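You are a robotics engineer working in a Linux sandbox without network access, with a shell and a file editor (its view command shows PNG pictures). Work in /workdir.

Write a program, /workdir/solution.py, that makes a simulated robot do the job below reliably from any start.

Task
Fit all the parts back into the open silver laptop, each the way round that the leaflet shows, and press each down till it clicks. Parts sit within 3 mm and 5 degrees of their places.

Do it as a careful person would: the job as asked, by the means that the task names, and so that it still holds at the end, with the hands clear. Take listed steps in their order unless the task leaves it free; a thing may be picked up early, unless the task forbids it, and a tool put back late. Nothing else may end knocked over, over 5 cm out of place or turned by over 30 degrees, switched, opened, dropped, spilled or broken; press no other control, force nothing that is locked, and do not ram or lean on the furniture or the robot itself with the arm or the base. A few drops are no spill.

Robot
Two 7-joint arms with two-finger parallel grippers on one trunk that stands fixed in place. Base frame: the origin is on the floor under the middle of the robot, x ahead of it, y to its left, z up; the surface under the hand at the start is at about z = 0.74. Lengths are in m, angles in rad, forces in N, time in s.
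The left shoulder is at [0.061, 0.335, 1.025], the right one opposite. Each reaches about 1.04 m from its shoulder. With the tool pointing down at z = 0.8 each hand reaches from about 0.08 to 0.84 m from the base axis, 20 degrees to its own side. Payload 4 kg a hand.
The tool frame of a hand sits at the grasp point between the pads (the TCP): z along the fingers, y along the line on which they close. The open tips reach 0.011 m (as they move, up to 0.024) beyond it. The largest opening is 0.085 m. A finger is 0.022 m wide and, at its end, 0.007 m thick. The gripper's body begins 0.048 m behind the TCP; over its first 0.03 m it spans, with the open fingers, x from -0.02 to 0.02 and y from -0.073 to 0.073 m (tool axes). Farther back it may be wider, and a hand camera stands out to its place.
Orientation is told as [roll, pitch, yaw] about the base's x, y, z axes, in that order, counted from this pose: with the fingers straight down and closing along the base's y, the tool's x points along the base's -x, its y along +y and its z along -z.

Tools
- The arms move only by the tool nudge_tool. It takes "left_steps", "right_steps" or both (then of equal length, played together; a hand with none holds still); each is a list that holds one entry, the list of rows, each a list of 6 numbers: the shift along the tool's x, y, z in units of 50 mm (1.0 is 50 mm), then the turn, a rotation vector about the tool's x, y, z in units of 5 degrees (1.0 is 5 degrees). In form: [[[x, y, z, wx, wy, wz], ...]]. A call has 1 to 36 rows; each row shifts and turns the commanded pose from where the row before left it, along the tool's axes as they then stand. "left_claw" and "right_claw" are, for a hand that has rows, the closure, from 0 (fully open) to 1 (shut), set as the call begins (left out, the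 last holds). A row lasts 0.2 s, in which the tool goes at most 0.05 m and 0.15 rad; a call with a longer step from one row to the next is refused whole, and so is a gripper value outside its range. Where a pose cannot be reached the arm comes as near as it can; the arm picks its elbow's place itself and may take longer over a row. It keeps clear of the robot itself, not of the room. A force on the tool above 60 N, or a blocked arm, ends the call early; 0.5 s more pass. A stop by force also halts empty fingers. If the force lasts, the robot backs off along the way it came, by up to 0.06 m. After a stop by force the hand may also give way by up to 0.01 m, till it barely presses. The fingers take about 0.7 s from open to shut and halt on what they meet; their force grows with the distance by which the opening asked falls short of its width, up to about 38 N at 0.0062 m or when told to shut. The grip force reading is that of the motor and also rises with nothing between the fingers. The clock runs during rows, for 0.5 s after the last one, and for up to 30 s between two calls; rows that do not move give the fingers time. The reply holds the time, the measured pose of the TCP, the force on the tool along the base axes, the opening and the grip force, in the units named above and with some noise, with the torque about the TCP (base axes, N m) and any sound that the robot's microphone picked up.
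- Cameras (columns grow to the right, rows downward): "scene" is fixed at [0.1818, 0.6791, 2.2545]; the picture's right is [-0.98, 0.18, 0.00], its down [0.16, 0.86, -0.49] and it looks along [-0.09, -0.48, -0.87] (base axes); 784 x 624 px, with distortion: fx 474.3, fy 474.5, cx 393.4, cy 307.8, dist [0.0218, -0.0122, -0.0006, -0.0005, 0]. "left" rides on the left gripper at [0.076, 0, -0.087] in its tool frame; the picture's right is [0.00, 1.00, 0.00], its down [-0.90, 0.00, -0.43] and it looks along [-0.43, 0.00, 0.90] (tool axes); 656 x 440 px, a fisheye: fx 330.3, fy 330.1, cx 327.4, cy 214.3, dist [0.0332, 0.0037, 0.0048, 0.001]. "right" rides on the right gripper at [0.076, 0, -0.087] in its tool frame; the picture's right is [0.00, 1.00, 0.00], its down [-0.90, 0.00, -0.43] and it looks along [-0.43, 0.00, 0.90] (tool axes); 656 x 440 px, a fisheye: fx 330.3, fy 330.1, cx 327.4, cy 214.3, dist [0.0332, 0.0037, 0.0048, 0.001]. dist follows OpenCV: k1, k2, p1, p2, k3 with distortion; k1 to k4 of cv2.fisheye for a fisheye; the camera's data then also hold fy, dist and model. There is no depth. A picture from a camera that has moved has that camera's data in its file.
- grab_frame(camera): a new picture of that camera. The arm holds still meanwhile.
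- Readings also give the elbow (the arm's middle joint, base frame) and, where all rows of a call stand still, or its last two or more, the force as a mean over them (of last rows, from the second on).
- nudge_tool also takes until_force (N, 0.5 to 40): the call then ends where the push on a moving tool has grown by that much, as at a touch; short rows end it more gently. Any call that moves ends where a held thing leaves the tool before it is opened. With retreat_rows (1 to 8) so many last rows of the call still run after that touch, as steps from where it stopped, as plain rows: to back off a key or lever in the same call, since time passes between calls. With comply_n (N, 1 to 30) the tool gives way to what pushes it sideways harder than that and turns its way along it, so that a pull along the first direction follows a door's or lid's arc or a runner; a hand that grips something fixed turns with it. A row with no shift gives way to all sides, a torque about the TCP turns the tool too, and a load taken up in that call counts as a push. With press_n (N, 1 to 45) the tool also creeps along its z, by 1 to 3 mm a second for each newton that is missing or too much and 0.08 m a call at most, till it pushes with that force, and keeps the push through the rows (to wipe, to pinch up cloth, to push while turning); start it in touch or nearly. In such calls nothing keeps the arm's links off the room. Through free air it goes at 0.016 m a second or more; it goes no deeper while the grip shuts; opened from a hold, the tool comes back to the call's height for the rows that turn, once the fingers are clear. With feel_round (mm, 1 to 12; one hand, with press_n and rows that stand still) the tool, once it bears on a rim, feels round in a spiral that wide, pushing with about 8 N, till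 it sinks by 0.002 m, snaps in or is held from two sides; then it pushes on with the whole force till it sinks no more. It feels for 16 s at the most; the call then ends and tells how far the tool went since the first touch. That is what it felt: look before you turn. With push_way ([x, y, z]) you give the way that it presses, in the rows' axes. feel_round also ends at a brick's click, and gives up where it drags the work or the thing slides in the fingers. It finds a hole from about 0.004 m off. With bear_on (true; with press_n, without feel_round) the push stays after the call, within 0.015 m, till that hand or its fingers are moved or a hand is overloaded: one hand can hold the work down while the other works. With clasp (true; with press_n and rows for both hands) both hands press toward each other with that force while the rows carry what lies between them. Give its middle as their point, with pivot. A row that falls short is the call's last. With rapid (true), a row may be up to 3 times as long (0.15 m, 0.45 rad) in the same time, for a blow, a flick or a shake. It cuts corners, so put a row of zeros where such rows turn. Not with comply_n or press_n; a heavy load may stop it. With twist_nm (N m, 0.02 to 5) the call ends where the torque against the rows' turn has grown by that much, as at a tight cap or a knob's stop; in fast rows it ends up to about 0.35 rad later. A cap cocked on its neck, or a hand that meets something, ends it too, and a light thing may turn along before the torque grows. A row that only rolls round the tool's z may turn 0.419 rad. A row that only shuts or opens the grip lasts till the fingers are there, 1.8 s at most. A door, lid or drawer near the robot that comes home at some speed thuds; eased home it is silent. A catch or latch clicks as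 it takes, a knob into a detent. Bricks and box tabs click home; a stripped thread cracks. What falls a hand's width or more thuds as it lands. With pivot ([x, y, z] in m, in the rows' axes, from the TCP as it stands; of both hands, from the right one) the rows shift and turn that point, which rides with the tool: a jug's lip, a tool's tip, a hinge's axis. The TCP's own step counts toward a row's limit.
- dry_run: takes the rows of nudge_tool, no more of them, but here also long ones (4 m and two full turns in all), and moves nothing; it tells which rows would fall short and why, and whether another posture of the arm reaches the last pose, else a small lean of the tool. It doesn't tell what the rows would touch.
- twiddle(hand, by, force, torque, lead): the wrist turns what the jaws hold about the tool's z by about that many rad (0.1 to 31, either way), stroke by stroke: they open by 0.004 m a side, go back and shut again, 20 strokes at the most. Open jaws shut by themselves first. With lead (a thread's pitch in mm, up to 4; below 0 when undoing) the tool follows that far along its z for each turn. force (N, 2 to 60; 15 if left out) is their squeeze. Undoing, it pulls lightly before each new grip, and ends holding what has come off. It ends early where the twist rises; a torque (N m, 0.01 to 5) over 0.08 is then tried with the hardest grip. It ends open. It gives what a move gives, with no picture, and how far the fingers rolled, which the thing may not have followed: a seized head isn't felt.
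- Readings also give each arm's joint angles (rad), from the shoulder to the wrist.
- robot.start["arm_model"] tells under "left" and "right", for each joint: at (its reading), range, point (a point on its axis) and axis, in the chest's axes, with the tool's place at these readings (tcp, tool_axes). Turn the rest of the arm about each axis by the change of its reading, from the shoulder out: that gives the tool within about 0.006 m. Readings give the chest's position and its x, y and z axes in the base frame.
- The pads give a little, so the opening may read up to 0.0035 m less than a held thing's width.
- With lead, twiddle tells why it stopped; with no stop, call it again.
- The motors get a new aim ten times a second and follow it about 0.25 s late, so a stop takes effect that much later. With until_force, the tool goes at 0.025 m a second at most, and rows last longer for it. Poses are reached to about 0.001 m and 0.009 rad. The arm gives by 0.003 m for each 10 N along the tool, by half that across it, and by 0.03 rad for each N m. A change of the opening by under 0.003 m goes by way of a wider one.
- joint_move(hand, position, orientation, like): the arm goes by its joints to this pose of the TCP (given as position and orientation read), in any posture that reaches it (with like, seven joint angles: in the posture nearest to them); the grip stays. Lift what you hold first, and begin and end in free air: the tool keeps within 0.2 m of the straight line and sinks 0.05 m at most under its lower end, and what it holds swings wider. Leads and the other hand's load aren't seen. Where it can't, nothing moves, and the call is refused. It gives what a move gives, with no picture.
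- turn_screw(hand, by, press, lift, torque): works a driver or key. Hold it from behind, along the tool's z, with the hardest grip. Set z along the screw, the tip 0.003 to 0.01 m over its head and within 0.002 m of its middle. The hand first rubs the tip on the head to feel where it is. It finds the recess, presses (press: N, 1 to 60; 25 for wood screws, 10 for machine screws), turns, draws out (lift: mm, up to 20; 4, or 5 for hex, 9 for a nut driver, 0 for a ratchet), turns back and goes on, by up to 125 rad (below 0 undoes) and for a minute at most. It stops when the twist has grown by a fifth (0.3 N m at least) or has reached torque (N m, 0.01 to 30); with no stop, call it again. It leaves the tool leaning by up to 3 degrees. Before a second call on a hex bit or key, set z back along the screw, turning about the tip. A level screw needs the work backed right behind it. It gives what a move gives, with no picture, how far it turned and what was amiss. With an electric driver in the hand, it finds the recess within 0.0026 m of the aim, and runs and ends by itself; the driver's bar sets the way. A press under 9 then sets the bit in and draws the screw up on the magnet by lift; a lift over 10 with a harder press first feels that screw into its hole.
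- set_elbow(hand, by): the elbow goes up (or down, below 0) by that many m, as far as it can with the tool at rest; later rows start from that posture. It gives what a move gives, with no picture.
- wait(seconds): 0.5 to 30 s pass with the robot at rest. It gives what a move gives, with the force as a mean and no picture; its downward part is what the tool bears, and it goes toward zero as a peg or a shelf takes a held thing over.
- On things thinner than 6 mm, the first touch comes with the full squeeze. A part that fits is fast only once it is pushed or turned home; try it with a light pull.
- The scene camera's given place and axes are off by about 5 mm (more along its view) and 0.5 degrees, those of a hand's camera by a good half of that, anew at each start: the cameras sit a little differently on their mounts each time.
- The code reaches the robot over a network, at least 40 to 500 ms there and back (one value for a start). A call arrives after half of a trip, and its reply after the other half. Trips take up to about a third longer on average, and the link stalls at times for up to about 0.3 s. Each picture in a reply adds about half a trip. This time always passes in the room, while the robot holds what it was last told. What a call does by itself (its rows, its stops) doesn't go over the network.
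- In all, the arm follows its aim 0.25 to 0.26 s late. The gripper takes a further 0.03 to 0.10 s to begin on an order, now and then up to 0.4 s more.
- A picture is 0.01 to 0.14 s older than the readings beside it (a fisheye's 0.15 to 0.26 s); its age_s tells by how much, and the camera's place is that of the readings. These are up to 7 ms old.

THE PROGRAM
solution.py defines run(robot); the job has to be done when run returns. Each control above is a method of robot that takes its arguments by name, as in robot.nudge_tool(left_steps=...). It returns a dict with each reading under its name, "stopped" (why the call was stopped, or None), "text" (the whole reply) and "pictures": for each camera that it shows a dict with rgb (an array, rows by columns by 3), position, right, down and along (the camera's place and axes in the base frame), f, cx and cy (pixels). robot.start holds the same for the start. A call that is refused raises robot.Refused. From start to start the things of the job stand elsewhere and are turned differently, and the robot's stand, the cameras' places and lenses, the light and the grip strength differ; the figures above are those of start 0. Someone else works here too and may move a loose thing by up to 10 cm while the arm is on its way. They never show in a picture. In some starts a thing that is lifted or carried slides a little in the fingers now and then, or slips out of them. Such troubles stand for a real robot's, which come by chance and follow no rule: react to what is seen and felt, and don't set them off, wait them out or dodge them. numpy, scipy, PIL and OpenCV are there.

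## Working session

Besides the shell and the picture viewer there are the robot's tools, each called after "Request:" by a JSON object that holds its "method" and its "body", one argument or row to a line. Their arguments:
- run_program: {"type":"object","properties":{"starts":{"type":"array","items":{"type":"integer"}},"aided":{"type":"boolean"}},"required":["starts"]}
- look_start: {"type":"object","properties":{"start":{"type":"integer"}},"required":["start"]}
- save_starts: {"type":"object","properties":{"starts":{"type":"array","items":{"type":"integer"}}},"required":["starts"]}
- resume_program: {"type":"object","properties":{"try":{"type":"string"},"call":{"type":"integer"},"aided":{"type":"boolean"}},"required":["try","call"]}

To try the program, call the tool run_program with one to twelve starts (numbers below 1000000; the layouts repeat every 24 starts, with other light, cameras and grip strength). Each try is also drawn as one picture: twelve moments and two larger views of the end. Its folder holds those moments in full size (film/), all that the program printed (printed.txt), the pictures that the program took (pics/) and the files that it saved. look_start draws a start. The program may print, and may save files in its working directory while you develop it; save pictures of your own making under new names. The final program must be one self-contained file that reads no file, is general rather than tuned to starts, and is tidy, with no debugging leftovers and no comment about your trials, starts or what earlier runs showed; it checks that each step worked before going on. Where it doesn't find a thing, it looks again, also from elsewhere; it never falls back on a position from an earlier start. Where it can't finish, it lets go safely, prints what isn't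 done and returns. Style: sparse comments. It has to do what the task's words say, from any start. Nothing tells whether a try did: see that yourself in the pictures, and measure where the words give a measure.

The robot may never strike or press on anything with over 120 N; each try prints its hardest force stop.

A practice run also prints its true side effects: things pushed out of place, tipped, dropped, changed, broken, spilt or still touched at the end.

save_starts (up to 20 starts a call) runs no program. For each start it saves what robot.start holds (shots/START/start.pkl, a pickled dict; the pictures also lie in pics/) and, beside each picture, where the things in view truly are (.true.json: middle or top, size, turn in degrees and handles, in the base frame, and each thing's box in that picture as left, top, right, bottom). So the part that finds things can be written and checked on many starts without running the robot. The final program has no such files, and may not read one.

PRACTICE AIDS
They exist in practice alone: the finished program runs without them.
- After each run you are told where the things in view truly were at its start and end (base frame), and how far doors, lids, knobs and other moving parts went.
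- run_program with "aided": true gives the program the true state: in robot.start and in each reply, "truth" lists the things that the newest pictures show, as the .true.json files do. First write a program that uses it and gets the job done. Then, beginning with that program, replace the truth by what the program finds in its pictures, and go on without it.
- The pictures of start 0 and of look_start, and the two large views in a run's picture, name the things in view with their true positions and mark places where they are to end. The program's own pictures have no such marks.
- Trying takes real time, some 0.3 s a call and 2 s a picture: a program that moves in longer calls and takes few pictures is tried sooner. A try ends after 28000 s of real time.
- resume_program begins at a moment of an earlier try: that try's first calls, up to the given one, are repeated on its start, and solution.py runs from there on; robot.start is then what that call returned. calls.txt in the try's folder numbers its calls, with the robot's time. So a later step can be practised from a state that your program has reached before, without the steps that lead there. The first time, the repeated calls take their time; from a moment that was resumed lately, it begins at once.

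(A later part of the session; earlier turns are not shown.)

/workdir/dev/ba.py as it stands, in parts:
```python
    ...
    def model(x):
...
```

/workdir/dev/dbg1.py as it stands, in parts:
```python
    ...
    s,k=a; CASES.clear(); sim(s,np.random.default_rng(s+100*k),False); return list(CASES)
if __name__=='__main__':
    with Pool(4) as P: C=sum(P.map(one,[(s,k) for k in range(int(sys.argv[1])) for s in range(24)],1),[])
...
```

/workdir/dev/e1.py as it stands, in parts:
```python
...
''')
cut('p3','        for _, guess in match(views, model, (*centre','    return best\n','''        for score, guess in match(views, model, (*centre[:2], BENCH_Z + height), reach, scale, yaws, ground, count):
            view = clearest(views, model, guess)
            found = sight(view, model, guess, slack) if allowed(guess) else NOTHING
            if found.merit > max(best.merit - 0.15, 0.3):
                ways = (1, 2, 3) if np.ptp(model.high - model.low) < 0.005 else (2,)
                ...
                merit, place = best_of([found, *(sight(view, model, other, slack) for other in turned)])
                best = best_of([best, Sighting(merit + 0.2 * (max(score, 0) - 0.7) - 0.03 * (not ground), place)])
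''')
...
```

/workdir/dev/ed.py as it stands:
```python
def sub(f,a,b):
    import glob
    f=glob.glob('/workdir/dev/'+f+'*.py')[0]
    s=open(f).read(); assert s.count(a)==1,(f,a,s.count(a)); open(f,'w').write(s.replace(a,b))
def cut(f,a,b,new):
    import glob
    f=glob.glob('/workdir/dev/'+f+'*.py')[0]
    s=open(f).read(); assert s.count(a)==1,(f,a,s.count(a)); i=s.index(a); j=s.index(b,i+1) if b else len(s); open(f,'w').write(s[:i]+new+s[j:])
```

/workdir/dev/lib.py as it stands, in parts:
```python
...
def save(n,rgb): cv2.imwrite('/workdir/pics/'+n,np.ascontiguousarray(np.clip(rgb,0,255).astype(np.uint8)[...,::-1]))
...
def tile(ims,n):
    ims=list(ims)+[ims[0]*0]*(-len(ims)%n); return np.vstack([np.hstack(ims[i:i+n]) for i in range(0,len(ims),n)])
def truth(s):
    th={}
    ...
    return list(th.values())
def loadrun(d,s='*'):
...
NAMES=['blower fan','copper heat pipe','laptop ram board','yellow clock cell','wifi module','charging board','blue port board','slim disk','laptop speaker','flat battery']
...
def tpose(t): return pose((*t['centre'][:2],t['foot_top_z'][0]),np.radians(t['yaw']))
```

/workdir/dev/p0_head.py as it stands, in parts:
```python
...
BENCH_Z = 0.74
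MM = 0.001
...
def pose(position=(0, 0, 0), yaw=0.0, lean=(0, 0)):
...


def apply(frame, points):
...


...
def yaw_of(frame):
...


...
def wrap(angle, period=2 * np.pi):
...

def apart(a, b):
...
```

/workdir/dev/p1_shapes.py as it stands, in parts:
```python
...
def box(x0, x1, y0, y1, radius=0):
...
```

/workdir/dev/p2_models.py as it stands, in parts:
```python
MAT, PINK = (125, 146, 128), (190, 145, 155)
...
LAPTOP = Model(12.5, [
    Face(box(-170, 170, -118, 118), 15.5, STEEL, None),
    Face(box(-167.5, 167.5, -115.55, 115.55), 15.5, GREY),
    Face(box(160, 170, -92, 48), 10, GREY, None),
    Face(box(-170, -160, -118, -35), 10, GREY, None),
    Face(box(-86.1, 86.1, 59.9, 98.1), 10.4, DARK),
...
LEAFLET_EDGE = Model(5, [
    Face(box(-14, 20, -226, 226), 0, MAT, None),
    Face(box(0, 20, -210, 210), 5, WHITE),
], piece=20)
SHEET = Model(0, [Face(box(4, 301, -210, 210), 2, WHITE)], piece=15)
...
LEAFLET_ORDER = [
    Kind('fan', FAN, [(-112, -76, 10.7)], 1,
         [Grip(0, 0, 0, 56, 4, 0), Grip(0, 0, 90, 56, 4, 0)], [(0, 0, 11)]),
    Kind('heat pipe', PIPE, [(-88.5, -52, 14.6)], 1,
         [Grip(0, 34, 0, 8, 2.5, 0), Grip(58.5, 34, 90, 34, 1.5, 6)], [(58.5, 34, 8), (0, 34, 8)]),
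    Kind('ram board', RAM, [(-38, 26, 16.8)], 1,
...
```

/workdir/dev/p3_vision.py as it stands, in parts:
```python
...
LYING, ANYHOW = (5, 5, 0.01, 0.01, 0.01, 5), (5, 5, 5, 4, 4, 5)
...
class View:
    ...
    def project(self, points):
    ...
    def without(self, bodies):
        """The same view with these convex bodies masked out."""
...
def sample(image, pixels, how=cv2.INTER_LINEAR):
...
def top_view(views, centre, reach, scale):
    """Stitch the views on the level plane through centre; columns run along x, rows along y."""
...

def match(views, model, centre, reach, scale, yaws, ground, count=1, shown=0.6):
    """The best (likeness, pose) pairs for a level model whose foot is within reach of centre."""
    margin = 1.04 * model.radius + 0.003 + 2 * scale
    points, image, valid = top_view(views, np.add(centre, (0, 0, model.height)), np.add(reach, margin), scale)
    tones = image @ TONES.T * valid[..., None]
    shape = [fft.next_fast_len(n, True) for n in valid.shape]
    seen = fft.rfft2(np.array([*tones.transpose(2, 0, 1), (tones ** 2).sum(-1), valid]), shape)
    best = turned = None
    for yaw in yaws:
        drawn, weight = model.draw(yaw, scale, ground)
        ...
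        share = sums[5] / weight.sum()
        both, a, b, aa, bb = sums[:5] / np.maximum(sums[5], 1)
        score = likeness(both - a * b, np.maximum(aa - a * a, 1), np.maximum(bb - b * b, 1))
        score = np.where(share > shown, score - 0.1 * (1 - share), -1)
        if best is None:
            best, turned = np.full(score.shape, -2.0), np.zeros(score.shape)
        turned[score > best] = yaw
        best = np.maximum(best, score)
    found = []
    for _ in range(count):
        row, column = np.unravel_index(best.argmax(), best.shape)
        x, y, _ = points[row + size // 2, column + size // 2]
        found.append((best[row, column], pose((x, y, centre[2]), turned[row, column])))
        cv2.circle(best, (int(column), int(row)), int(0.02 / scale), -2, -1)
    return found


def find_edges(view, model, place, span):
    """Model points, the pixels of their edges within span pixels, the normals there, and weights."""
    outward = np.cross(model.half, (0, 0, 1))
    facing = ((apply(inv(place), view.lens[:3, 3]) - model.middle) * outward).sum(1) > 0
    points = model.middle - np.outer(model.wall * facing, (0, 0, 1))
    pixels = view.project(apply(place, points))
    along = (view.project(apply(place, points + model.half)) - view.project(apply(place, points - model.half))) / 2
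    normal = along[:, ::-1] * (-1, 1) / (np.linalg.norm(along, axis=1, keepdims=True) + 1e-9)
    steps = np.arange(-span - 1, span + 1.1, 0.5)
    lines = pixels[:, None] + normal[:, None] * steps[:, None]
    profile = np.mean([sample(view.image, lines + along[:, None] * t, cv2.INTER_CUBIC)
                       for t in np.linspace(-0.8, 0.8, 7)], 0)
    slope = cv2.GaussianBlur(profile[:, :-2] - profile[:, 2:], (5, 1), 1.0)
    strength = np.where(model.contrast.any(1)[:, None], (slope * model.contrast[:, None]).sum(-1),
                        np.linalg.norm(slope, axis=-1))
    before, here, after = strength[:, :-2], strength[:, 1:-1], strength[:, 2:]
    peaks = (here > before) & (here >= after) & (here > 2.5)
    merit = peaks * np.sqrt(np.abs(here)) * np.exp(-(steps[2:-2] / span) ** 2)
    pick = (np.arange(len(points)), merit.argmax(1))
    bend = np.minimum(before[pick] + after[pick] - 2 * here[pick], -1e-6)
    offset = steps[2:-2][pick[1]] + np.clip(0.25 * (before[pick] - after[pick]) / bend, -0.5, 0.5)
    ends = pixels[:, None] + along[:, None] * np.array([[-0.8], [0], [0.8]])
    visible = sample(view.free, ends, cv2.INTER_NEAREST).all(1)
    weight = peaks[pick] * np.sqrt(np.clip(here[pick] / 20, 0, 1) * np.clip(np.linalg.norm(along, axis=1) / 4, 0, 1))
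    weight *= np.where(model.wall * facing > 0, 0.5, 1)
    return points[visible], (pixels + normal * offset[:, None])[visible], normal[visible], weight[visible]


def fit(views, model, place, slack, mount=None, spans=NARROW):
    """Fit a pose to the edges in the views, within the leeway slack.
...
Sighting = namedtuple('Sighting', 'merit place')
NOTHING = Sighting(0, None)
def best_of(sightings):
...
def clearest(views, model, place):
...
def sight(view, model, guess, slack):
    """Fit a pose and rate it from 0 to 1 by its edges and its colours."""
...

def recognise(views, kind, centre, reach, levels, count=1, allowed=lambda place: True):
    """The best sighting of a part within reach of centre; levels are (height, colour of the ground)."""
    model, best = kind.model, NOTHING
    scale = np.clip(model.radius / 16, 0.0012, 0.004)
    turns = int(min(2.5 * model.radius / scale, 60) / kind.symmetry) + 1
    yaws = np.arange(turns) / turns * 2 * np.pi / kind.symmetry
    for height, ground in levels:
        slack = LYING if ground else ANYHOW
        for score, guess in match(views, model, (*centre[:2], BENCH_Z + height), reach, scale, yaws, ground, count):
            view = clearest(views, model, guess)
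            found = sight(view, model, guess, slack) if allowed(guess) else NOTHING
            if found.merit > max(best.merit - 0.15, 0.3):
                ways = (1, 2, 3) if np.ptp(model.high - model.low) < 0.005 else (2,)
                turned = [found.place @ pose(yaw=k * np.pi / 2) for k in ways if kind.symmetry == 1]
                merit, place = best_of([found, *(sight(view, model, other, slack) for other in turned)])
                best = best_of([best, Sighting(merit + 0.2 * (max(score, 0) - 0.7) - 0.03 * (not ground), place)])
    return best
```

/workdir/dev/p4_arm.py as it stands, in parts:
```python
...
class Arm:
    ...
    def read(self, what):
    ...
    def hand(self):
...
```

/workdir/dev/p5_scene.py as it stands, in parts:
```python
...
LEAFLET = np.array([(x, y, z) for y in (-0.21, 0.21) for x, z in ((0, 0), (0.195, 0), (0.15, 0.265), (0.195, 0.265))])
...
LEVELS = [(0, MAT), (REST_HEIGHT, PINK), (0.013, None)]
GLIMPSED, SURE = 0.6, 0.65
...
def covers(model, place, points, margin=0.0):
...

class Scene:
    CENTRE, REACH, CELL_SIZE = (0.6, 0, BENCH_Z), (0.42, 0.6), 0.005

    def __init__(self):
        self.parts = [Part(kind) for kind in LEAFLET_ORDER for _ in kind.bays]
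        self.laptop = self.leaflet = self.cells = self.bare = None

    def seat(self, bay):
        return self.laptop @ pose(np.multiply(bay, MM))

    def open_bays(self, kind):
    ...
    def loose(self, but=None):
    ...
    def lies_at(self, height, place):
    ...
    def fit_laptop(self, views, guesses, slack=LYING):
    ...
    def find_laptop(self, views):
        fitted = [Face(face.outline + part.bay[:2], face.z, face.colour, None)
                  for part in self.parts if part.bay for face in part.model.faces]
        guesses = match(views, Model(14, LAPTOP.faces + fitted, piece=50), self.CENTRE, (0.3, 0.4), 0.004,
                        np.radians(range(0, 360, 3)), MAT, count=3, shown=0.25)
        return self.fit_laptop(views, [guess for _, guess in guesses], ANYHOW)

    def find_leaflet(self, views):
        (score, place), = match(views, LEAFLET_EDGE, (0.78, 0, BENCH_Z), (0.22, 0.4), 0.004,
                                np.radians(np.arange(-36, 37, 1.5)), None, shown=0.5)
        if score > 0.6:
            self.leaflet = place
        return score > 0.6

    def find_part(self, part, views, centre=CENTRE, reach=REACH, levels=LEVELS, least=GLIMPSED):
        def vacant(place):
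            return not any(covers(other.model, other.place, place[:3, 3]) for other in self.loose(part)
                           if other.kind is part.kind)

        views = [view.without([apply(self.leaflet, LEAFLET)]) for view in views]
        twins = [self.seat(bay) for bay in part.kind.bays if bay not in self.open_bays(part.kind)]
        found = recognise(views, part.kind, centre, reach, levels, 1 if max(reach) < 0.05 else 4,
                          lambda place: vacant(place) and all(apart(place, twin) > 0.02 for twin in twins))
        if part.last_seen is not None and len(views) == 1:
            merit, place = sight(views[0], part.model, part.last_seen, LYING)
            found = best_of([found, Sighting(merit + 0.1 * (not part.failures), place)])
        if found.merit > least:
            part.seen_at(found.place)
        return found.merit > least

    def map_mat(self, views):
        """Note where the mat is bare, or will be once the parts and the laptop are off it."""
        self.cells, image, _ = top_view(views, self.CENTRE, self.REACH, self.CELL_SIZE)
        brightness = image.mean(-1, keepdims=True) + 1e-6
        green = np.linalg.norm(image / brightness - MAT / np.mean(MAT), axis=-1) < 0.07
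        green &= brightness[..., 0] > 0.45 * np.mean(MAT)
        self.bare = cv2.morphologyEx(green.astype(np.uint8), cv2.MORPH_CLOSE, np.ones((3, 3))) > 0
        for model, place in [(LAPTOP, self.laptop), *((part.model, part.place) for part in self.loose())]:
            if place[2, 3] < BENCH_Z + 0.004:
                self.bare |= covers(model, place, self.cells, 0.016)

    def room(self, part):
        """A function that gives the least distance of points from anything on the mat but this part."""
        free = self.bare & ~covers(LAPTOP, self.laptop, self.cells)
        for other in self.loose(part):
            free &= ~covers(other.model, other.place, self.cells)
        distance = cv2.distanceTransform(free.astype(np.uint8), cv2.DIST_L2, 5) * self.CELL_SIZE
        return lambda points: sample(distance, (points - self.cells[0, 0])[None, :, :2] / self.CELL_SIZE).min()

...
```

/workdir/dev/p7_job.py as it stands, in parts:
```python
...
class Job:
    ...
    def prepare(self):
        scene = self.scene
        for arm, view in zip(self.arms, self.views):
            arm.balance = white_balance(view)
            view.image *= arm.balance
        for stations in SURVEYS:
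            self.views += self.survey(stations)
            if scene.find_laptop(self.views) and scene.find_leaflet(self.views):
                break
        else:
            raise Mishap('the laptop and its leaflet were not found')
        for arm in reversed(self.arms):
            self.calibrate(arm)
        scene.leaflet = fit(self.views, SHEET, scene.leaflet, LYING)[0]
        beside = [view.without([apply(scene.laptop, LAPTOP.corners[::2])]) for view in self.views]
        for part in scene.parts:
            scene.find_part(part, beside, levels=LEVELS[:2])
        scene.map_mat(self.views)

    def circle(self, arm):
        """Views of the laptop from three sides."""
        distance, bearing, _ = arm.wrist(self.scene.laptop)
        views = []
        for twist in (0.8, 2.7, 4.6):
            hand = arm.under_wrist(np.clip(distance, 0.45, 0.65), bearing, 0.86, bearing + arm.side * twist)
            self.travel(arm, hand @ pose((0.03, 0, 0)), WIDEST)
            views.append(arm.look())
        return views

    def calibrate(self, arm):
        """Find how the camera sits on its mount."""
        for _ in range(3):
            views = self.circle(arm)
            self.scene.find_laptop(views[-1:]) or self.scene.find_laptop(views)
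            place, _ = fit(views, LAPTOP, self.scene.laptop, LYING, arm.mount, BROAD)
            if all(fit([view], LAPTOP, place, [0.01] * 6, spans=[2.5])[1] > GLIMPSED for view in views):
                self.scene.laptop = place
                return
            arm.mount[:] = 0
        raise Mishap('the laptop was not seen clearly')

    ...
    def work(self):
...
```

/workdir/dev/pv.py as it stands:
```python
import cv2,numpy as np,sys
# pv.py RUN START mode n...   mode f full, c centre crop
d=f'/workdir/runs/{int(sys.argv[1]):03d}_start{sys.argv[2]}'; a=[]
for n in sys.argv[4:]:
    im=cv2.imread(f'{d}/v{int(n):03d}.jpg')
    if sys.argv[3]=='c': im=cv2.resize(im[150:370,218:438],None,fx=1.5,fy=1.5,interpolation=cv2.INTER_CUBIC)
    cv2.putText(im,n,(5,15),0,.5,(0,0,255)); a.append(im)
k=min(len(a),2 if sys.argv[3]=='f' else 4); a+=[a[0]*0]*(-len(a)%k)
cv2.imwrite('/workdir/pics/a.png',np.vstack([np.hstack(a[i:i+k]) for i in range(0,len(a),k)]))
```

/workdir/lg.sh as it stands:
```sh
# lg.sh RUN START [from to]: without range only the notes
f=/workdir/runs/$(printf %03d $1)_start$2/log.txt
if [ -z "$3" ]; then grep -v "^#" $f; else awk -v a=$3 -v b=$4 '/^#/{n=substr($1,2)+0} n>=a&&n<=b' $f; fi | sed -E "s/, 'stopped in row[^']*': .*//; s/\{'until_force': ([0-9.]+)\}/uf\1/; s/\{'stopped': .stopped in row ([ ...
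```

```bash
cd /workdir && cat dev/ov.py dev/t5.py; sed -n 12,60p dev/lib.py | cut -c1-220; sh lg.sh 16 61 | sed -n '/install clock/,/install charg/p' | head -30; sh lg.sh 16 59 | sed -n '/install wifi/,/install charg/p' | head; sh lg.sh 16 50 | grep -A3 "== batt"
```

```text
exec(open('/workdir/dev/lib.py').read())
import sys,re
# ov.py run:start:call ... overlays of the fit logged after that call
ims=[]; C={}
for a in sys.argv[1:]:
    run,s,n=map(int,a.split(':'))
    if (run,s) not in C: C.clear(); C[run,s]=loadrun(run,s)
    v=C[run,s][n]; txt=open(f'/workdir/runs/{run:03d}_start{s}/log.txt').read(); i=txt.index(f'#{n} grab')
    name=re.findall(r'== (.*?) (?:insert|shift|rake)',txt[:i])[-1]; kind=[k for k in LEAFLET_ORDER if k.name==name][0]
    l=[l for l in txt[i:].split('\n') if l.startswith('  ')][0]; print(a,l[:150])
    x=[float(q) for q in re.findall(r' \((.*?)\)',l)[-1].split()]; T=pose(np.array(x[:3])*MM,np.radians(x[-1]),np.radians(x[3:5]) if len(x)>4 else (0,0))
    ims.append(overlay(v,kind.model,T,260))
save('a.png',tile(ims,min(5,len(ims))))
exec(open('/workdir/dev/lib.py').read())
import sys
# true and false merits in the survey views of runs
for a in sys.argv[1:]:
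  run,s=map(int,a.split(':')); V=loadrun(run,s); th=truth(s); sv=[v for k,v in V.items() if v.hand[2,3]>.9 and (k<30 or k>9000)]; print(a,end=' ')
  for k,n in zip(LEAFLET_ORDER,NAMES):
    T=[tpose(t) for t in th if t['name']==n]
    a=recognise(sv,k,Scene.CENTRE,Scene.REACH,LEVELS[:2],4)
    b=recognise(sv,k,Scene.CENTRE,Scene.REACH,LEVELS,5,lambda p:all(apart(p,t)>k.model.radius+.01 for t in T)); e=min(np.linalg.norm((a.place-t)[:3,3]) for t in T)*1e3
    print(k.name[:3],'%.0f/%.0f'%(a.merit*100,b.merit*100)+('!%.0f'%e)*int(e>5),end=' ')
  print()
def overlay(view,model,place,size=320,hidden=(),pad=1.25,lines=True):
    r=max(model.high-model.low)/2*pad; xs=np.linspace(-r,r,size)
    G=np.stack([*np.meshgrid(xs,-xs),np.full((size,size),model.height)],-1)
    im=np.ascontiguousarray((255*(np.clip(sample(view.image,view.project(apply(place,G)),cv2.INTER_CUBIC),0,255)/255)**0.8).astype(np.uint8))
    if not lines: return im
    C=apply(inv(place),view.lens[:3,3])
    P,px,n,w=find_edges(view,model,place,2.5)
    e=np.abs(((view.project(apply(place,P))-px)*n).sum(1))
    Q=C+(P-C)*((model.height-C[2])/(P[:,2]-C[2]))[:,None]
    for q,ee,ww in zip(Q,e,w):
        cv2.circle(im,(int(round((q[0]+r)/2/r*(size-1)*16)),int(round((r-q[1])/2/r*(size-1)*16))),16,(0,255,255) if ww>0 and ee<1.2 else (255,0,0),-1,cv2.LINE_AA,4)
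    return im
def tile(ims,n):
    ims=list(ims)+[ims[0]*0]*(-len(ims)%n); return np.vstack([np.hstack(ims[i:i+n]) for i in range(0,len(ims),n)])
def truth(s):
    th={}
    for c in ['scene','left','right']:
        for t in json.load(open(f'/workdir/shots/{s%24}/pics/000_{c}.true.json'))['things']:
            th[(t['name'],tuple(t['centre']))]=t
    return list(th.values())
def loadrun(d,s='*'):
    d=glob.glob(f'/workdir/runs/{d:03d}_start{s}')[0]
    L=[]
    with open(d+'/views.pkl','rb') as f:
        while True:
            try: L.append(pickle.load(f))
            except EOFError: break
    last={e['arm']:e for e in L}; V={}
    for e in L:
        pic=dict(**e.get('pic',dict(f=330.3,fy=330.1,cx=327.4,cy=214.3,dist=[0.0332,0.0037,0.0048,0.001])),rgb=cv2.imread(f'{d}/v{e["n"]:03d}.jpg')[...,::-1])
        v=View(pic,e['hand'],e['opening'],last[e['arm']]['mount']); v.image*=last[e['arm']]['balance']; v.n=e['n']; v.arm=e['arm']; v.truth=e['truth']; V[e['n']]=v
    return V
NAMES=['blower fan','copper heat pipe','laptop ram board','yellow clock cell','wifi module','charging board','blue port board','slim disk','laptop speaker','flat battery']
def startviews(s):
    st=pickle.load(open(f'/workdir/shots/{s}/start.pkl','rb')); V=[]
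    for c in('left','right'):
        p=st['pictures'][c]; v=View(p,campose(p),st[c+'_opening'],np.zeros(6))
        _,im,ok=top_view([v],(0.55,0,BENCH_Z),(0.3,0.48),0.005); px=im[ok>0]
        g=px[:,1]/(px[:,0]+px[:,2]+1); 
        v.raw=np.median(px[g>np.median(g)],0)
        v.image*=(np.array(MAT)/v.raw).astype(np.float32); V.append(v)
    return V
def tpose(t): return pose((*t['centre'][:2],t['foot_top_z'][0]),np.radians(t['yaw']))
  install clock cell done at call 80 t=202.5
  == wifi module insert right cost 2.7 w=21.2 frame (0 1 24.7 -90) to (572.2 -19.7 754.6 -80.9)
  see wifi module r=0.02 0.62 (697.4 -257.3 754 -110.9) 
  see wifi module r=0.13 0.62 (697.4 -257.3 754 -110.9) 
  see wifi module r=0.28 0.78 (697.4 -257.6 754 -111.2) 
  == wifi module insert right cost 0.0 w=27 frame (0 0 21.3 -90) to (572.2 -19.7 754.6 -80.9)
  see wifi module r=0.02 0.56 (697.2 -257.5 753.4 -1.2 0.5 -111.7) 
  grasp w=0.0269 (0 -1.3 20.8 -90)
  check_hold 0.94 0.94 (0 -0.8 20.7 -90) -> (573.7 -21.5 794.4 0.2 0.2 -80.9) 
  fit_laptop 0.92 (626.1 35.3 740 -80.9)
  lower clicks 2 (0.2 0.5 5.2 0.2 0.1 0)
  press True
  install wifi module done at call 100 t=241.3
  == charging board insert right cost 0.5 w=16.5 frame (4.2 0 29.3 -90) to (669.3 -108.7 753.6 -80.9)
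  see charging board r=0.02 0.63 (661.5 -348.2 753.1 0 1.4 -111.3) 
  grasp w=0.0165 (4.2 0.4 29.5 -90)
  check_hold 0.98 0.98 (4 0.4 29.5 -90) -> (671.5 -106.8 794.6 0.1 0 -81) 
  fit_laptop 0.91 (625.9 35.2 740 -81)
  lower clicks 4 (-0.1 -0.2 0 0.1 0.2 0)
  install charging board done at call 109 t=259.4
  install wifi module done at call 109 t=300.2
  == charging board insert right cost 0.8 w=16.5 frame (4.2 0 29.3 -90) to (657.2 -174.3 753.6 -90.3)
  see charging board r=0.02 0.58 (551.9 -385.1 753.3 1.1 1.5 -101.6) 
  grasp w=0.0168 (4.2 -0.4 29.3 -90)
  check_hold 0.99 0.99 (4.3 -0.3 29.3 -90) -> (661.1 -176.1 792.3 0 -0.2 -90.2) 
  fit_laptop 0.96 (638.6 -24.4 740 -90.3)
  lower clicks 4 (0.2 -0.1 0.3 0.1 -0.3 -0.1)
  install charging board done at call 121 t=323.4
  == battery rake left cost 7.0 w=70.0 frame (0 -40.7 22.9 0 40 90) to (765.3 93.8 761 0 8 -166.1)
  see battery r=0.02 0.34 (913.2 118.7 740 -77.5) 
  == battery insert left cost 1.7 w=46 frame (0.6 0 25.8 0 4 0) to (506.7 -61.5 750.6 -0.5)
  see battery r=0.02 0.97 (733.8 85.3 740 103.8) 
  == battery insert left cost 1.0 w=46 frame (0.6 0 25.8 0 4 0) to (506.7 -61.5 750.6 -0.5)
  see battery r=0.02 0.99 (734 85.6 740 103.7) 
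  grasp w=0.0459 (0.5 0 25.6 0 4 0)
  check_hold 0.92 0.92 (0.8 -0.2 25.5 0 4 -0.1) -> (506.2 -61.7 790.7 0.2 0.3 -0.6) 
```

```bash
cd /workdir && python3 dev/ov.py 16:61:82 16:61:86 16:58:85 16:58:83 16:61:102 16:59:111 16:64:100 16:52:88 16:58:98 16:50:164 >/dev/null && cp pics/a.png pics/b.png && python3 dev/pv.py 16 61 f 82 86 && python3 dev/t5.py 16:59
```

```text
16:59 fan 99/43 hea 69/69!734 ram 87/55 clo 97/54 wif 81/62 cha 90/50 por 95/39 dis 99/56 spe 90/32 bat 98/44 
```

View /workdir/pics/b.png

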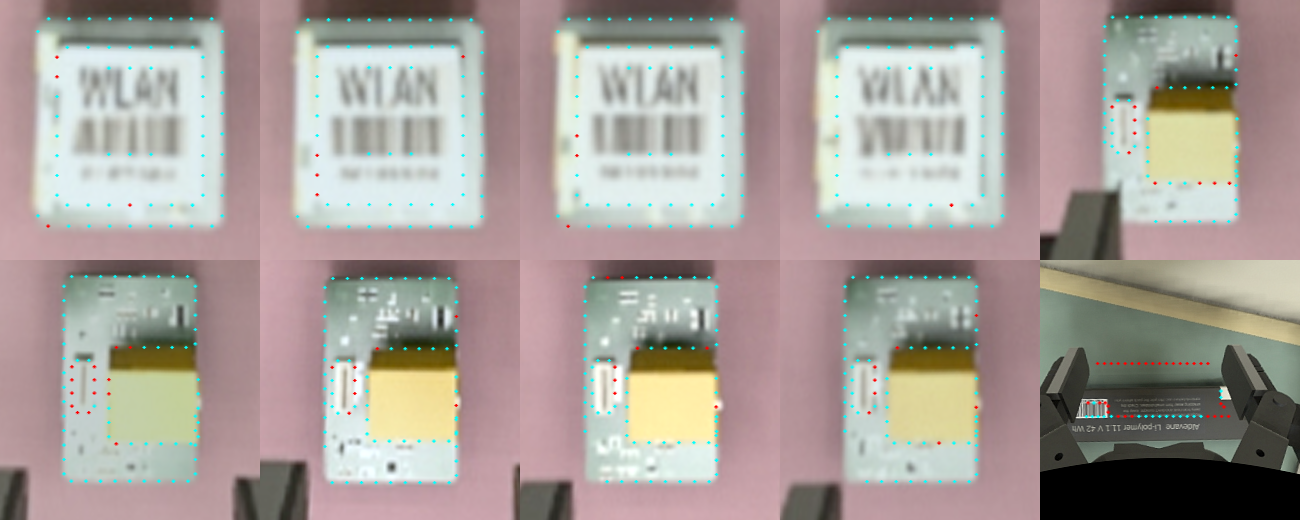

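View /workdir/pics/a.png

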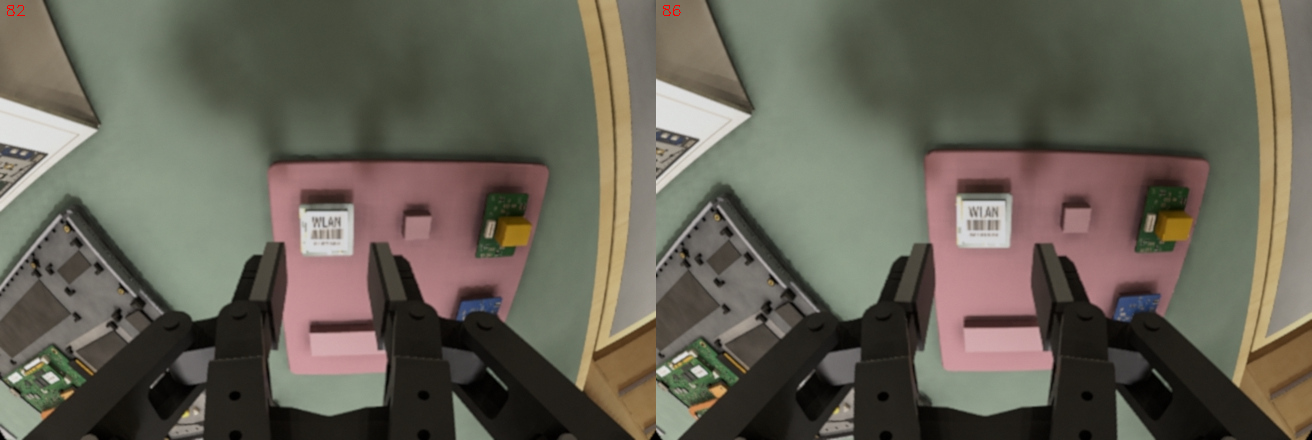

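```bash
cd /workdir && cat dev/flip.py; python3 dev/flip.py 16; cat > /tmp/s.py <<'P'
exec(open('/workdir/dev/lib.py').read())
ims=[]
for run,s in((16,59),(16,66),(16,50),(16,61)):
    V=loadrun(run,s); sv=[v for k,v in V.items() if v.hand[2,3]>.9 and (k<30 or k>9000)]
    ims.append(top_view(sv,Scene.CENTRE,(0.5,0.7),0.003)[1][::-1])
save('a.png',np.hstack(ims))
P
python3 /tmp/s.py
```

```text
exec(open('/workdir/dev/lib.py').read())
import sys,re
R={}
for run in map(int,sys.argv[1:]):
  for d in glob.glob('/workdir/runs/%03d_*'%run):
    s=int(d.split('start')[1]); V=loadrun(run,s); kind=None
    for l in open(d+'/log.txt'):
        if m:=re.match(r'#(\d+) grab',l): n=int(m[1])
        if m:=re.search(r'(?:==|recognise) (.*?) (?:insert|shift|rake|r=)',l): kind=[k for k in LEAFLET_ORDER if k.name==m[1]][0]
        if kind and kind.symmetry==1 and ('r=0.02' in l or 'check_hold' in l or 'r=0.42' in l) and '!!' not in l and 'False' not in l:
            x=[float(q) for q in re.findall(r' \((.*?)\)',l)[-1].split()]; T=pose(np.array(x[:3])*MM,np.radians(x[-1]),np.radians(x[3:5]) if len(x)>4 else (0,0))
            v=V[n] if 'r=0.42' not in l else clearest([v for k,v in V.items() if v.hand[2,3]>.9 and (k<30 or k>9000)],kind.model,T)
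            a=sight(v,kind.model,T,LYING).merit; b=max(sight(v,kind.model,T@pose(yaw=k*np.pi/2),LYING).merit for k in(1,2,3))
            R.setdefault((kind.name,'hand' if 'check' in l else 'close' if 'r=0.02' in l else 'survey'),[]).append((round(a-b,2),f'{run}:{s}:{n}'))
for k,v in sorted(R.items()): print(*k,*[f'{a}({b})' if a<.12 else a for a,b in sorted(v)[:5]])
battery close 0.22 0.49 0.55 0.56 0.57
battery hand 0.37 0.4 0.45 0.48 0.5
battery survey 0.55 0.55 0.59 0.61 0.62
charging board close 0.16 0.22 0.26 0.28 0.31
charging board hand 0.2 0.24 0.34 0.36 0.37
charging board survey 0.22 0.23 0.26 0.27 0.27
disk close 0.49 0.52 0.62 0.63 0.63
disk hand 0.44 0.48 0.5 0.52 0.54
disk survey 0.48 0.52 0.53 0.6 0.62
fan close 0.35 0.36 0.36 0.37 0.38
fan hand 0.15 0.15 0.18 0.25 0.26
fan survey 0.06(16:64:23) 0.2 0.22 0.23 0.24
heat pipe close -0.03(16:59:43) 0.01(16:59:45) 0.09(16:59:36) 0.14 0.31
heat pipe hand 0.11(16:66:60) 0.14 0.22 0.25 0.26
heat pipe survey 0.05(16:59:23) 0.71 0.77 0.77 0.78
port board close 0.28 0.29 0.3 0.31 0.32
port board hand 0.34 0.34 0.37 0.37 0.42
port board survey 0.3 0.3 0.3 0.33 0.34
ram board close 0.56 0.57 0.58 0.59 0.59
ram board hand 0.48 0.51 0.54 0.59 0.6
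ram board survey 0.44 0.44 0.52 0.53 0.54
wifi module close 0.14 0.16 0.17 0.19 0.26
wifi module hand 0.09(16:50:88) 0.18 0.18 0.31 0.32
wifi module survey 0.08(16:50:24) 0.11(16:52:23) 0.11(16:66:25) 0.15 0.2
```

View /workdir/pics/a.png

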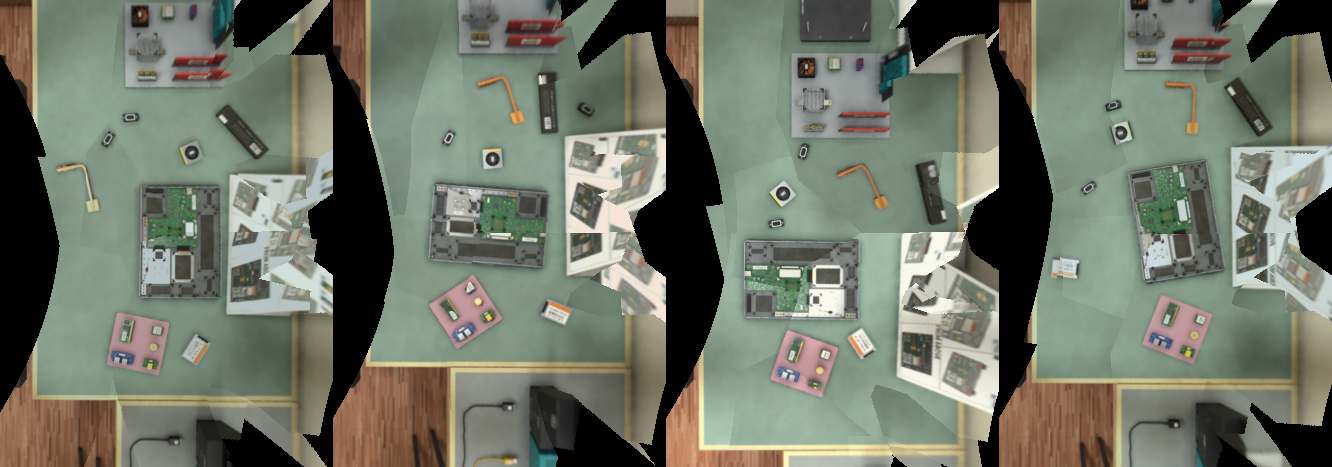

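```bash
cd /workdir/dev && python3 - <<'P'
from ed import *
sub('p3','''def match(views, model, centre, reach, scale, yaws, ground, count=1, shown=0.6):
    """The best (likeness, pose) pairs for a level model whose foot is within reach of centre."""''',
'''def match(views, model, centre, reach, scale, yaws, ground, shown=0.6):
    """Yield (likeness, pose), the best first, for a level model whose foot is within reach of centre."""''')
cut('p3','''    found = []
    for _ in range(count):''','''

def find_edges''','''    while best.max() > -2:
        row, column = np.unravel_index(best.argmax(), best.shape)
        x, y, _ = points[row + size // 2, column + size // 2]
        yield best[row, column], pose((x, y, centre[2]), turned[row, column])
        cv2.circle(best, (int(column), int(row)), int(0.02 / scale), -2, -1)
''')
sub('p3','''        for score, guess in match(views, model, (*centre[:2], BENCH_Z + height), reach, scale, yaws, ground, count):
            view = clearest(views, model, guess)
            found = sight(view, model, guess, slack) if allowed(guess) else NOTHING
''','''        guesses = match(views, model, (*centre[:2], BENCH_Z + height), reach, scale, yaws, ground)
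        for score, guess in itertools.islice((pair for pair in guesses if allowed(pair[1])), count):
            view = clearest(views, model, guess)
            found = sight(view, model, guess, slack)
''')
sub('p5','''                        np.radians(range(0, 360, 3)), MAT, count=3, shown=0.25)
        return self.fit_laptop(views, [guess for _, guess in guesses], ANYHOW)''','''                        np.radians(range(0, 360, 3)), MAT, shown=0.25)
        return self.fit_laptop(views, [guess for _, guess in itertools.islice(guesses, 3)], ANYHOW)''')
sub('p5','''        (score, place), = match(views, LEAFLET_EDGE, (0.78, 0, BENCH_Z), (0.22, 0.4), 0.004,
                                np.radians(np.arange(-36, 37, 1.5)), None, shown=0.5)''','''        score, place = next(match(views, LEAFLET_EDGE, (0.78, 0, BENCH_Z), (0.22, 0.4), 0.004,
                                  np.radians(np.arange(-36, 37, 1.5)), None, shown=0.5))''')
sub('p5','''        self.laptop = self.leaflet = self.cells = self.bare = None
''','''        self.laptop = self.leaflet = None
        self.cells = top_view([], self.CENTRE, self.MAPPED, self.CELL_SIZE)[0]
        self.bare = np.zeros(self.cells.shape[:2], bool)
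        self.foreign = ~self.bare
''')
sub('p5','CENTRE, REACH, CELL_SIZE = (0.6, 0, BENCH_Z), (0.42, 0.6), 0.005','CENTRE, REACH, MAPPED, CELL_SIZE = (0.6, 0, BENCH_Z), (0.42, 0.65), (0.55, 0.8), 0.005')
cut('p5','''    def find_part(''','''        if part.last_seen is not None and''','''    def find_part(self, part, views, centre=CENTRE, reach=REACH, levels=LEVELS, least=GLIMPSED):
        def allowed(place):
            return self.on_map(~self.foreign, place[:3, 3]) > 0 and all(apart(place, twin) > 0.02 for twin in twins)

        twins = [self.seat(bay) for bay in part.kind.bays if bay not in self.open_bays(part.kind)]
        twins += [other.place for other in self.loose(part) if other.kind is part.kind]
        views = self.past_leaflet(views)
        found = recognise(views, part.kind, centre, reach, levels, 1 if max(reach) < 0.05 else 4, allowed)
''')
cut('p5','''    def map_mat(''','''
    def room(''','''    def past_leaflet(self, views):
        return [view.without([apply(self.leaflet, LEAFLET)]) for view in views]

    def map_mat(self, views):
        """Note the bare mat, and as foreign whatever else is large: the floor and other people's work."""
        image = top_view(self.past_leaflet(views), self.CENTRE, self.MAPPED, self.CELL_SIZE)[1]
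        red, green, blue = image.transpose(2, 0, 1)
        mat = (green > 1.05 * np.maximum(red, blue)) & (green < 1.35 * np.minimum(red, blue)) & (green > 60)
        self.bare = cv2.morphologyEx(mat.astype(np.uint8), cv2.MORPH_CLOSE, np.ones((3, 3))) > 0
        self.bare |= covers(LAPTOP, self.laptop, self.cells, 0.016)
        self.foreign &= cv2.morphologyEx(self.bare.astype(np.uint8), cv2.MORPH_CLOSE, np.ones((41, 41))) == 0

    def on_map(self, values, points):
        cells = (np.reshape(points, (1, -1, 3)) - self.cells[0, 0])[..., :2] / self.CELL_SIZE
        return sample(values.astype(np.float32), cells).min()

    def find_parts(self, views):
        self.map_mat(views)
        beside = [view.without([apply(self.laptop, LAPTOP.corners[::2])]) for view in views]
        for part in self.parts:
            if self.find_part(part, beside, levels=LEVELS[:2]) and self.lies_at(0, part.place):
                self.bare |= covers(part.model, part.place, self.cells, 0.016)
''')
sub('p5','return lambda points: sample(distance, (points - self.cells[0, 0])[None, :, :2] / self.CELL_SIZE).min()','return functools.partial(self.on_map, distance)')
cut('p7','''        beside = [view.without''','''
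    def circle''','''        scene.find_parts(self.views)
''')
sub('p7','''            self.scene.find_laptop(views)
            if self.scene.find_part(part, views):''','''            self.scene.find_laptop(views)
            self.scene.map_mat(views)
            if self.scene.find_part(part, views):''')
sub('p5','        self.bare = cv2.morphologyEx(mat','        self.bare |= cv2.morphologyEx(mat')
P
cat > t8.py <<'P'
exec(open('/workdir/dev/lib.py').read())
import sys
from multiprocessing import Pool
def one(d):
    run,s=int(d[-1:] and os.path.basename(d)[:3]),int(d.split('start')[1]); V=loadrun(run,s); th=truth(s)
    sv=[v for k,v in V.items() if v.hand[2,3]>.9 and (k<30 or k>9000)]; sc=Scene(); assert sc.find_laptop(sv) and sc.find_leaflet(sv); sc.leaflet=fit(sv,SHEET,sc.leaflet,LYING)[0]
    sc.find_parts(sv); bad=[]
    for p in sc.parts:
        T=[tpose(t) for t in th if t['name']==NAMES[[k.name for k in LEAFLET_ORDER].index(p.kind.name)]]
        if p.place is None: bad.append(p.kind.name+' none'); continue
        t=min(T,key=lambda t:apart(t,p.place)); e=np.linalg.norm((t-p.place)[:3,3])*1e3; a=abs(wrap(yaw_of(t)-yaw_of(p.place)))*(p.kind.symmetry==1)
        if e>6 or a>.1: bad.append('%s %.0fmm %.0fdeg'%(p.kind.name,e,np.degrees(a)))
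    if bad: print(run,s,bad,flush=True)
    im=top_view(sv,sc.CENTRE,sc.MAPPED,sc.CELL_SIZE)[1]; im[sc.foreign]=im[sc.foreign]*.5+(100,0,0); im[sc.bare]=im[sc.bare]*.5+(0,0,120)
    return cv2.resize(im[::-1],None,fx=.75,fy=.75,interpolation=cv2.INTER_AREA)
if __name__=='__main__':
    with Pool(2) as P: ims=P.map(one,[d for r in sys.argv[1:] for d in sorted(glob.glob('/workdir/runs/%03d_*'%int(r)))],1)
    save('a.png',tile(ims,8))
P
time OMP_NUM_THREADS=1 OPENBLAS_NUM_THREADS=1 python3 t8.py 13 14 15 16
```

```text
13 21 ['clock cell 15mm 0deg', 'wifi module 15mm 2deg']
13 6 ['speaker none']
14 12 ['clock cell 17mm 0deg']
14 20 ['clock cell 15mm 0deg']
14 5 ['wifi module 14mm 1deg']
15 51 ['wifi module 14mm 2deg']
15 55 ['clock cell 15mm 0deg']
15 56 ['clock cell 15mm 0deg']
15 57 ['clock cell 15mm 0deg']
16 50 ['clock cell 16mm 0deg']
16 59 ['heat pipe 619mm 149deg']
16 58 ['wifi module 15mm 2deg']
16 61 ['wifi module 15mm 1deg']
16 62 ['clock cell 15mm 0deg']
16 66 ['charging board 14mm 1deg']
real	5m13.378s
user	9m50.695s
sys	0m26.814s
```

View /workdir/pics/a.png

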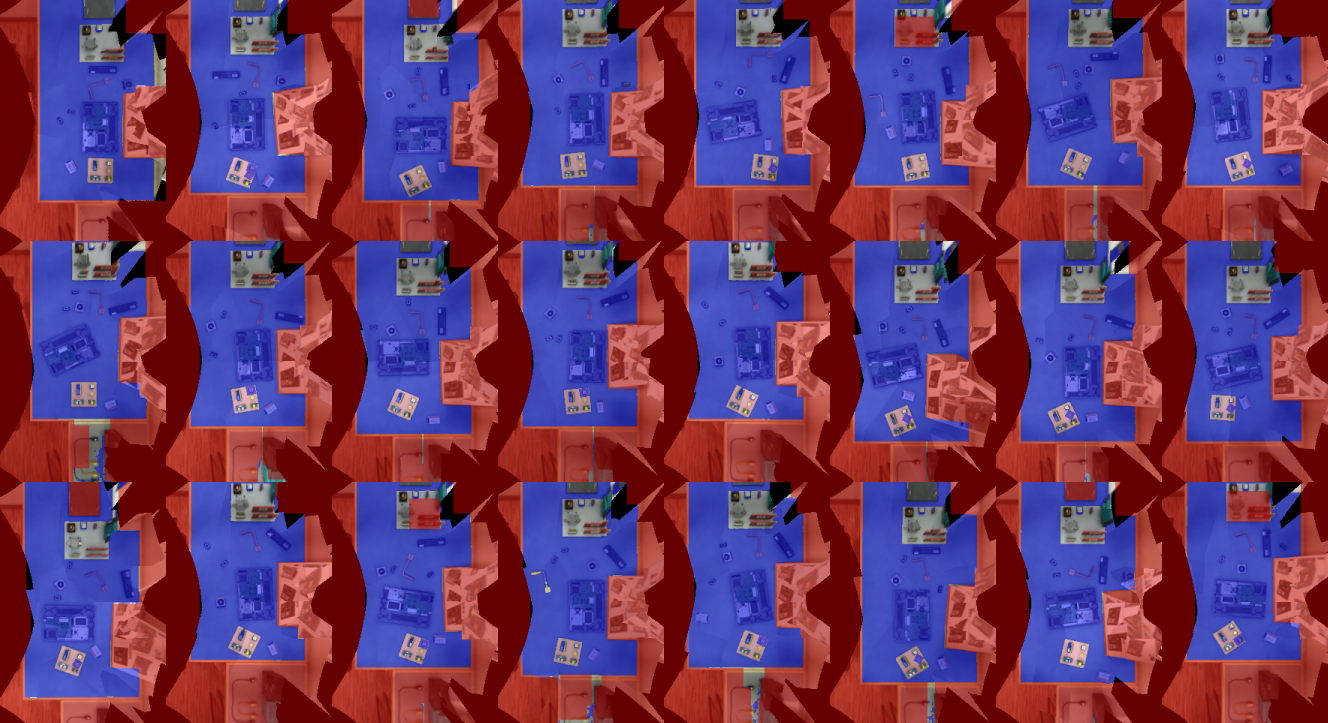

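```bash
cd /workdir/dev && python3 - <<'P'
from ed import *
sub('p5','''            return self.on_map(~self.foreign, place[:3, 3]) > 0 and all(apart(place, twin) > 0.02 for twin in twins)
''','''            return (self.on_map(self.foreign, apply(place, part.model.dots)).mean() < 0.4
                    and all(apart(place, twin) > 0.02 for twin in twins))
''')
sub('p5','return sample(values.astype(np.float32), cells).min()','return sample(values.astype(np.float32), cells)')
sub('p5','return functools.partial(self.on_map, distance)','return lambda points: self.on_map(distance, points).min()')
sub('p5','''        self.bare |= cv2.morphologyEx(mat.astype(np.uint8), cv2.MORPH_CLOSE, np.ones((3, 3))) > 0
        self.bare |= covers(LAPTOP, self.laptop, self.cells, 0.016)
        self.foreign &= cv2.morphologyEx(self.bare.astype(np.uint8), cv2.MORPH_CLOSE, np.ones((41, 41))) == 0
''','''        self.bare |= patches(~patches(~mat, 3), 9) | covers(LAPTOP, self.laptop, self.cells, 0.016)
        self.foreign &= patches(~self.bare, 41)
''')
sub('p5','''class Scene:''','''def patches(mask, size):
    """What is left of a mask without all that is narrower than size."""
    return cv2.morphologyEx(mask.astype(np.uint8), cv2.MORPH_OPEN, np.ones((size, size))) > 0


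class Scene:''')
sub('p3','''def recognise(''','''def on_wrong_ground(view, model, place, ground):
    ring = box(*np.c_[model.low - 0.008, model.high + 0.008].ravel() / MM, 8) * MM
    red, green, _ = np.median(sample(view.image, view.project(apply(place, ring @ np.eye(2, 3)))[None])[0], 0)
    return (red > green) != (ground[0] > ground[1])


def recognise(''')
sub('p3','''                best = best_of([best, Sighting(merit + 0.2 * (max(score, 0) - 0.7) - 0.03 * (not ground), place)])''',
'''                doubt = 0.15 * on_wrong_ground(view, model, place, ground) if ground else 0.03
                best = best_of([best, Sighting(merit + 0.2 * (max(score, 0) - 0.7) - doubt, place)])''')
P
time OMP_NUM_THREADS=1 OPENBLAS_NUM_THREADS=1 python3 t8.py 13 14 15 16
```

```text
13 6 ['speaker none']
real	5m10.168s
user	9m41.976s
sys	0m28.504s
```

View /workdir/pics/a.png

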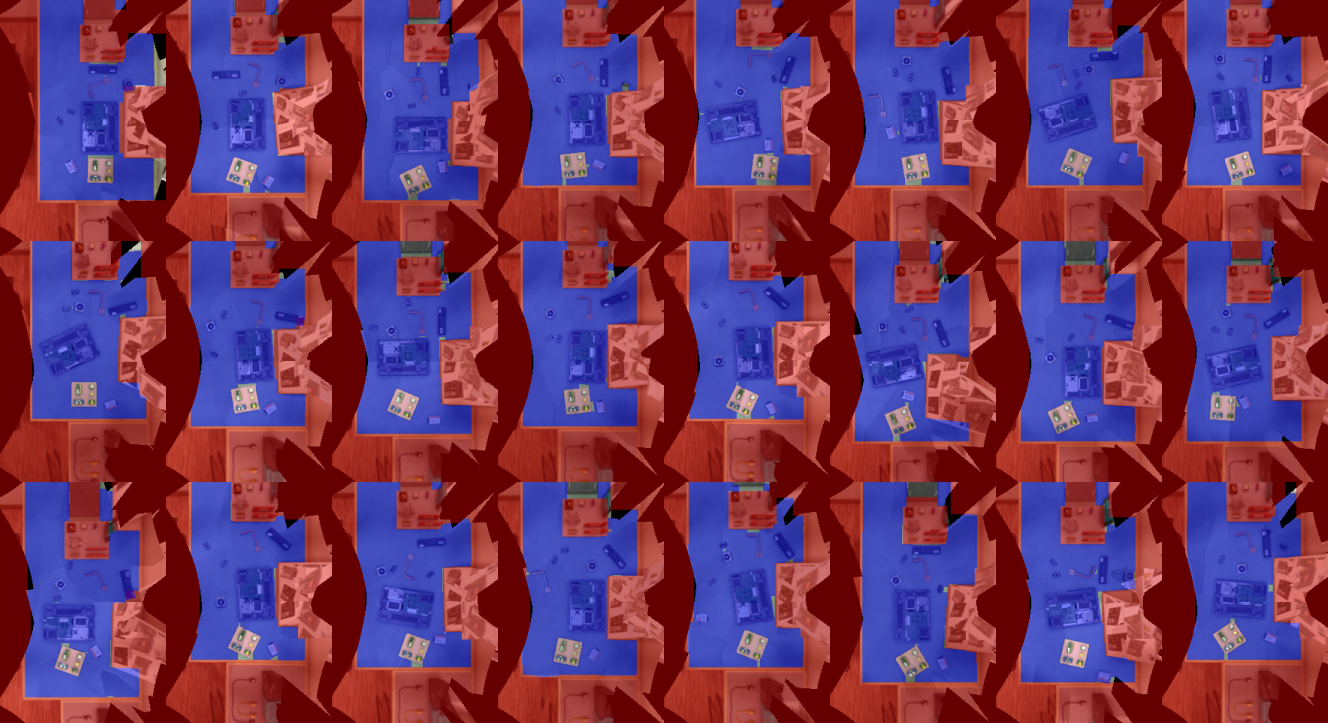

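```bash
cd /workdir/dev && python3 - <<'P'
from ed import *
sub('p5','''        self.bare |= patches(~patches(~mat, 3), 9) | covers(LAPTOP, self.laptop, self.cells, 0.016)
''','''        labels = cv2.connectedComponents((~patches(~mat, 3)).astype(np.uint8), connectivity=4)[1]
        self.bare |= (labels > 0) & (np.bincount(labels.ravel())[labels] > 400)
        self.bare |= covers(LAPTOP, self.laptop, self.cells, 0.016)
''')
sub('p5','''        views = self.past_leaflet(views)
        found = recognise(views, part.kind, centre, reach, levels, 1 if max(reach) < 0.05 else 4, allowed)
''','''        views = [view.without([apply(self.leaflet, LEAFLET)]) for view in views]
        self.map_mat(views)
        found = recognise(views, part.kind, centre, reach, levels, 1 if max(reach) < 0.05 else 4, allowed)
''')
cut('p5','''    def past_leaflet(''','''    def map_mat''','')
sub('p5','top_view(self.past_leaflet(views), ','top_view(views, ')
sub('p5','''        self.map_mat(views)
        beside''','''        beside''')
sub('p7','''            self.scene.map_mat(views)
''','')
P
time OMP_NUM_THREADS=1 OPENBLAS_NUM_THREADS=1 python3 t8.py 15 16
cat > t9.py <<'P'
exec(open('/workdir/dev/lib.py').read())
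import sys
ims=[]
for d in [d for r in sys.argv[1:] for d in sorted(glob.glob('/workdir/runs/%03d_*'%int(r)))]:
    run,s=int(os.path.basename(d)[:3]),int(d.split('start')[1]); V=loadrun(run,s); st=pickle.load(open(sorted(glob.glob(d+'/state*.pkl'))[0],'rb'))
    sv=[v for k,v in V.items() if v.hand[2,3]>.9 and (k<30 or k>9000)]; sc=Scene(); sc.laptop=st['laptop']; sc.leaflet=st['leaflet']
    m=lambda L:[v.without([apply(sc.leaflet,LEAFLET)]) for v in L]
    sc.map_mat(m(sv))
    for k,v in V.items():
        if 25<k<9000: sc.map_mat(m([v]))
    im=top_view(sv,sc.CENTRE,sc.MAPPED,sc.CELL_SIZE)[1]; im[sc.foreign]=im[sc.foreign]*.5+(100,0,0); im[sc.bare]=im[sc.bare]*.5+(0,0,120)
    ims.append(cv2.resize(im[::-1],None,fx=.75,fy=.75,interpolation=cv2.INTER_AREA))
save('a.png',tile(ims,8))
P
python3 t9.py 16
```

```text
real	2m52.807s
user	5m24.611s
sys	0m15.548s
```

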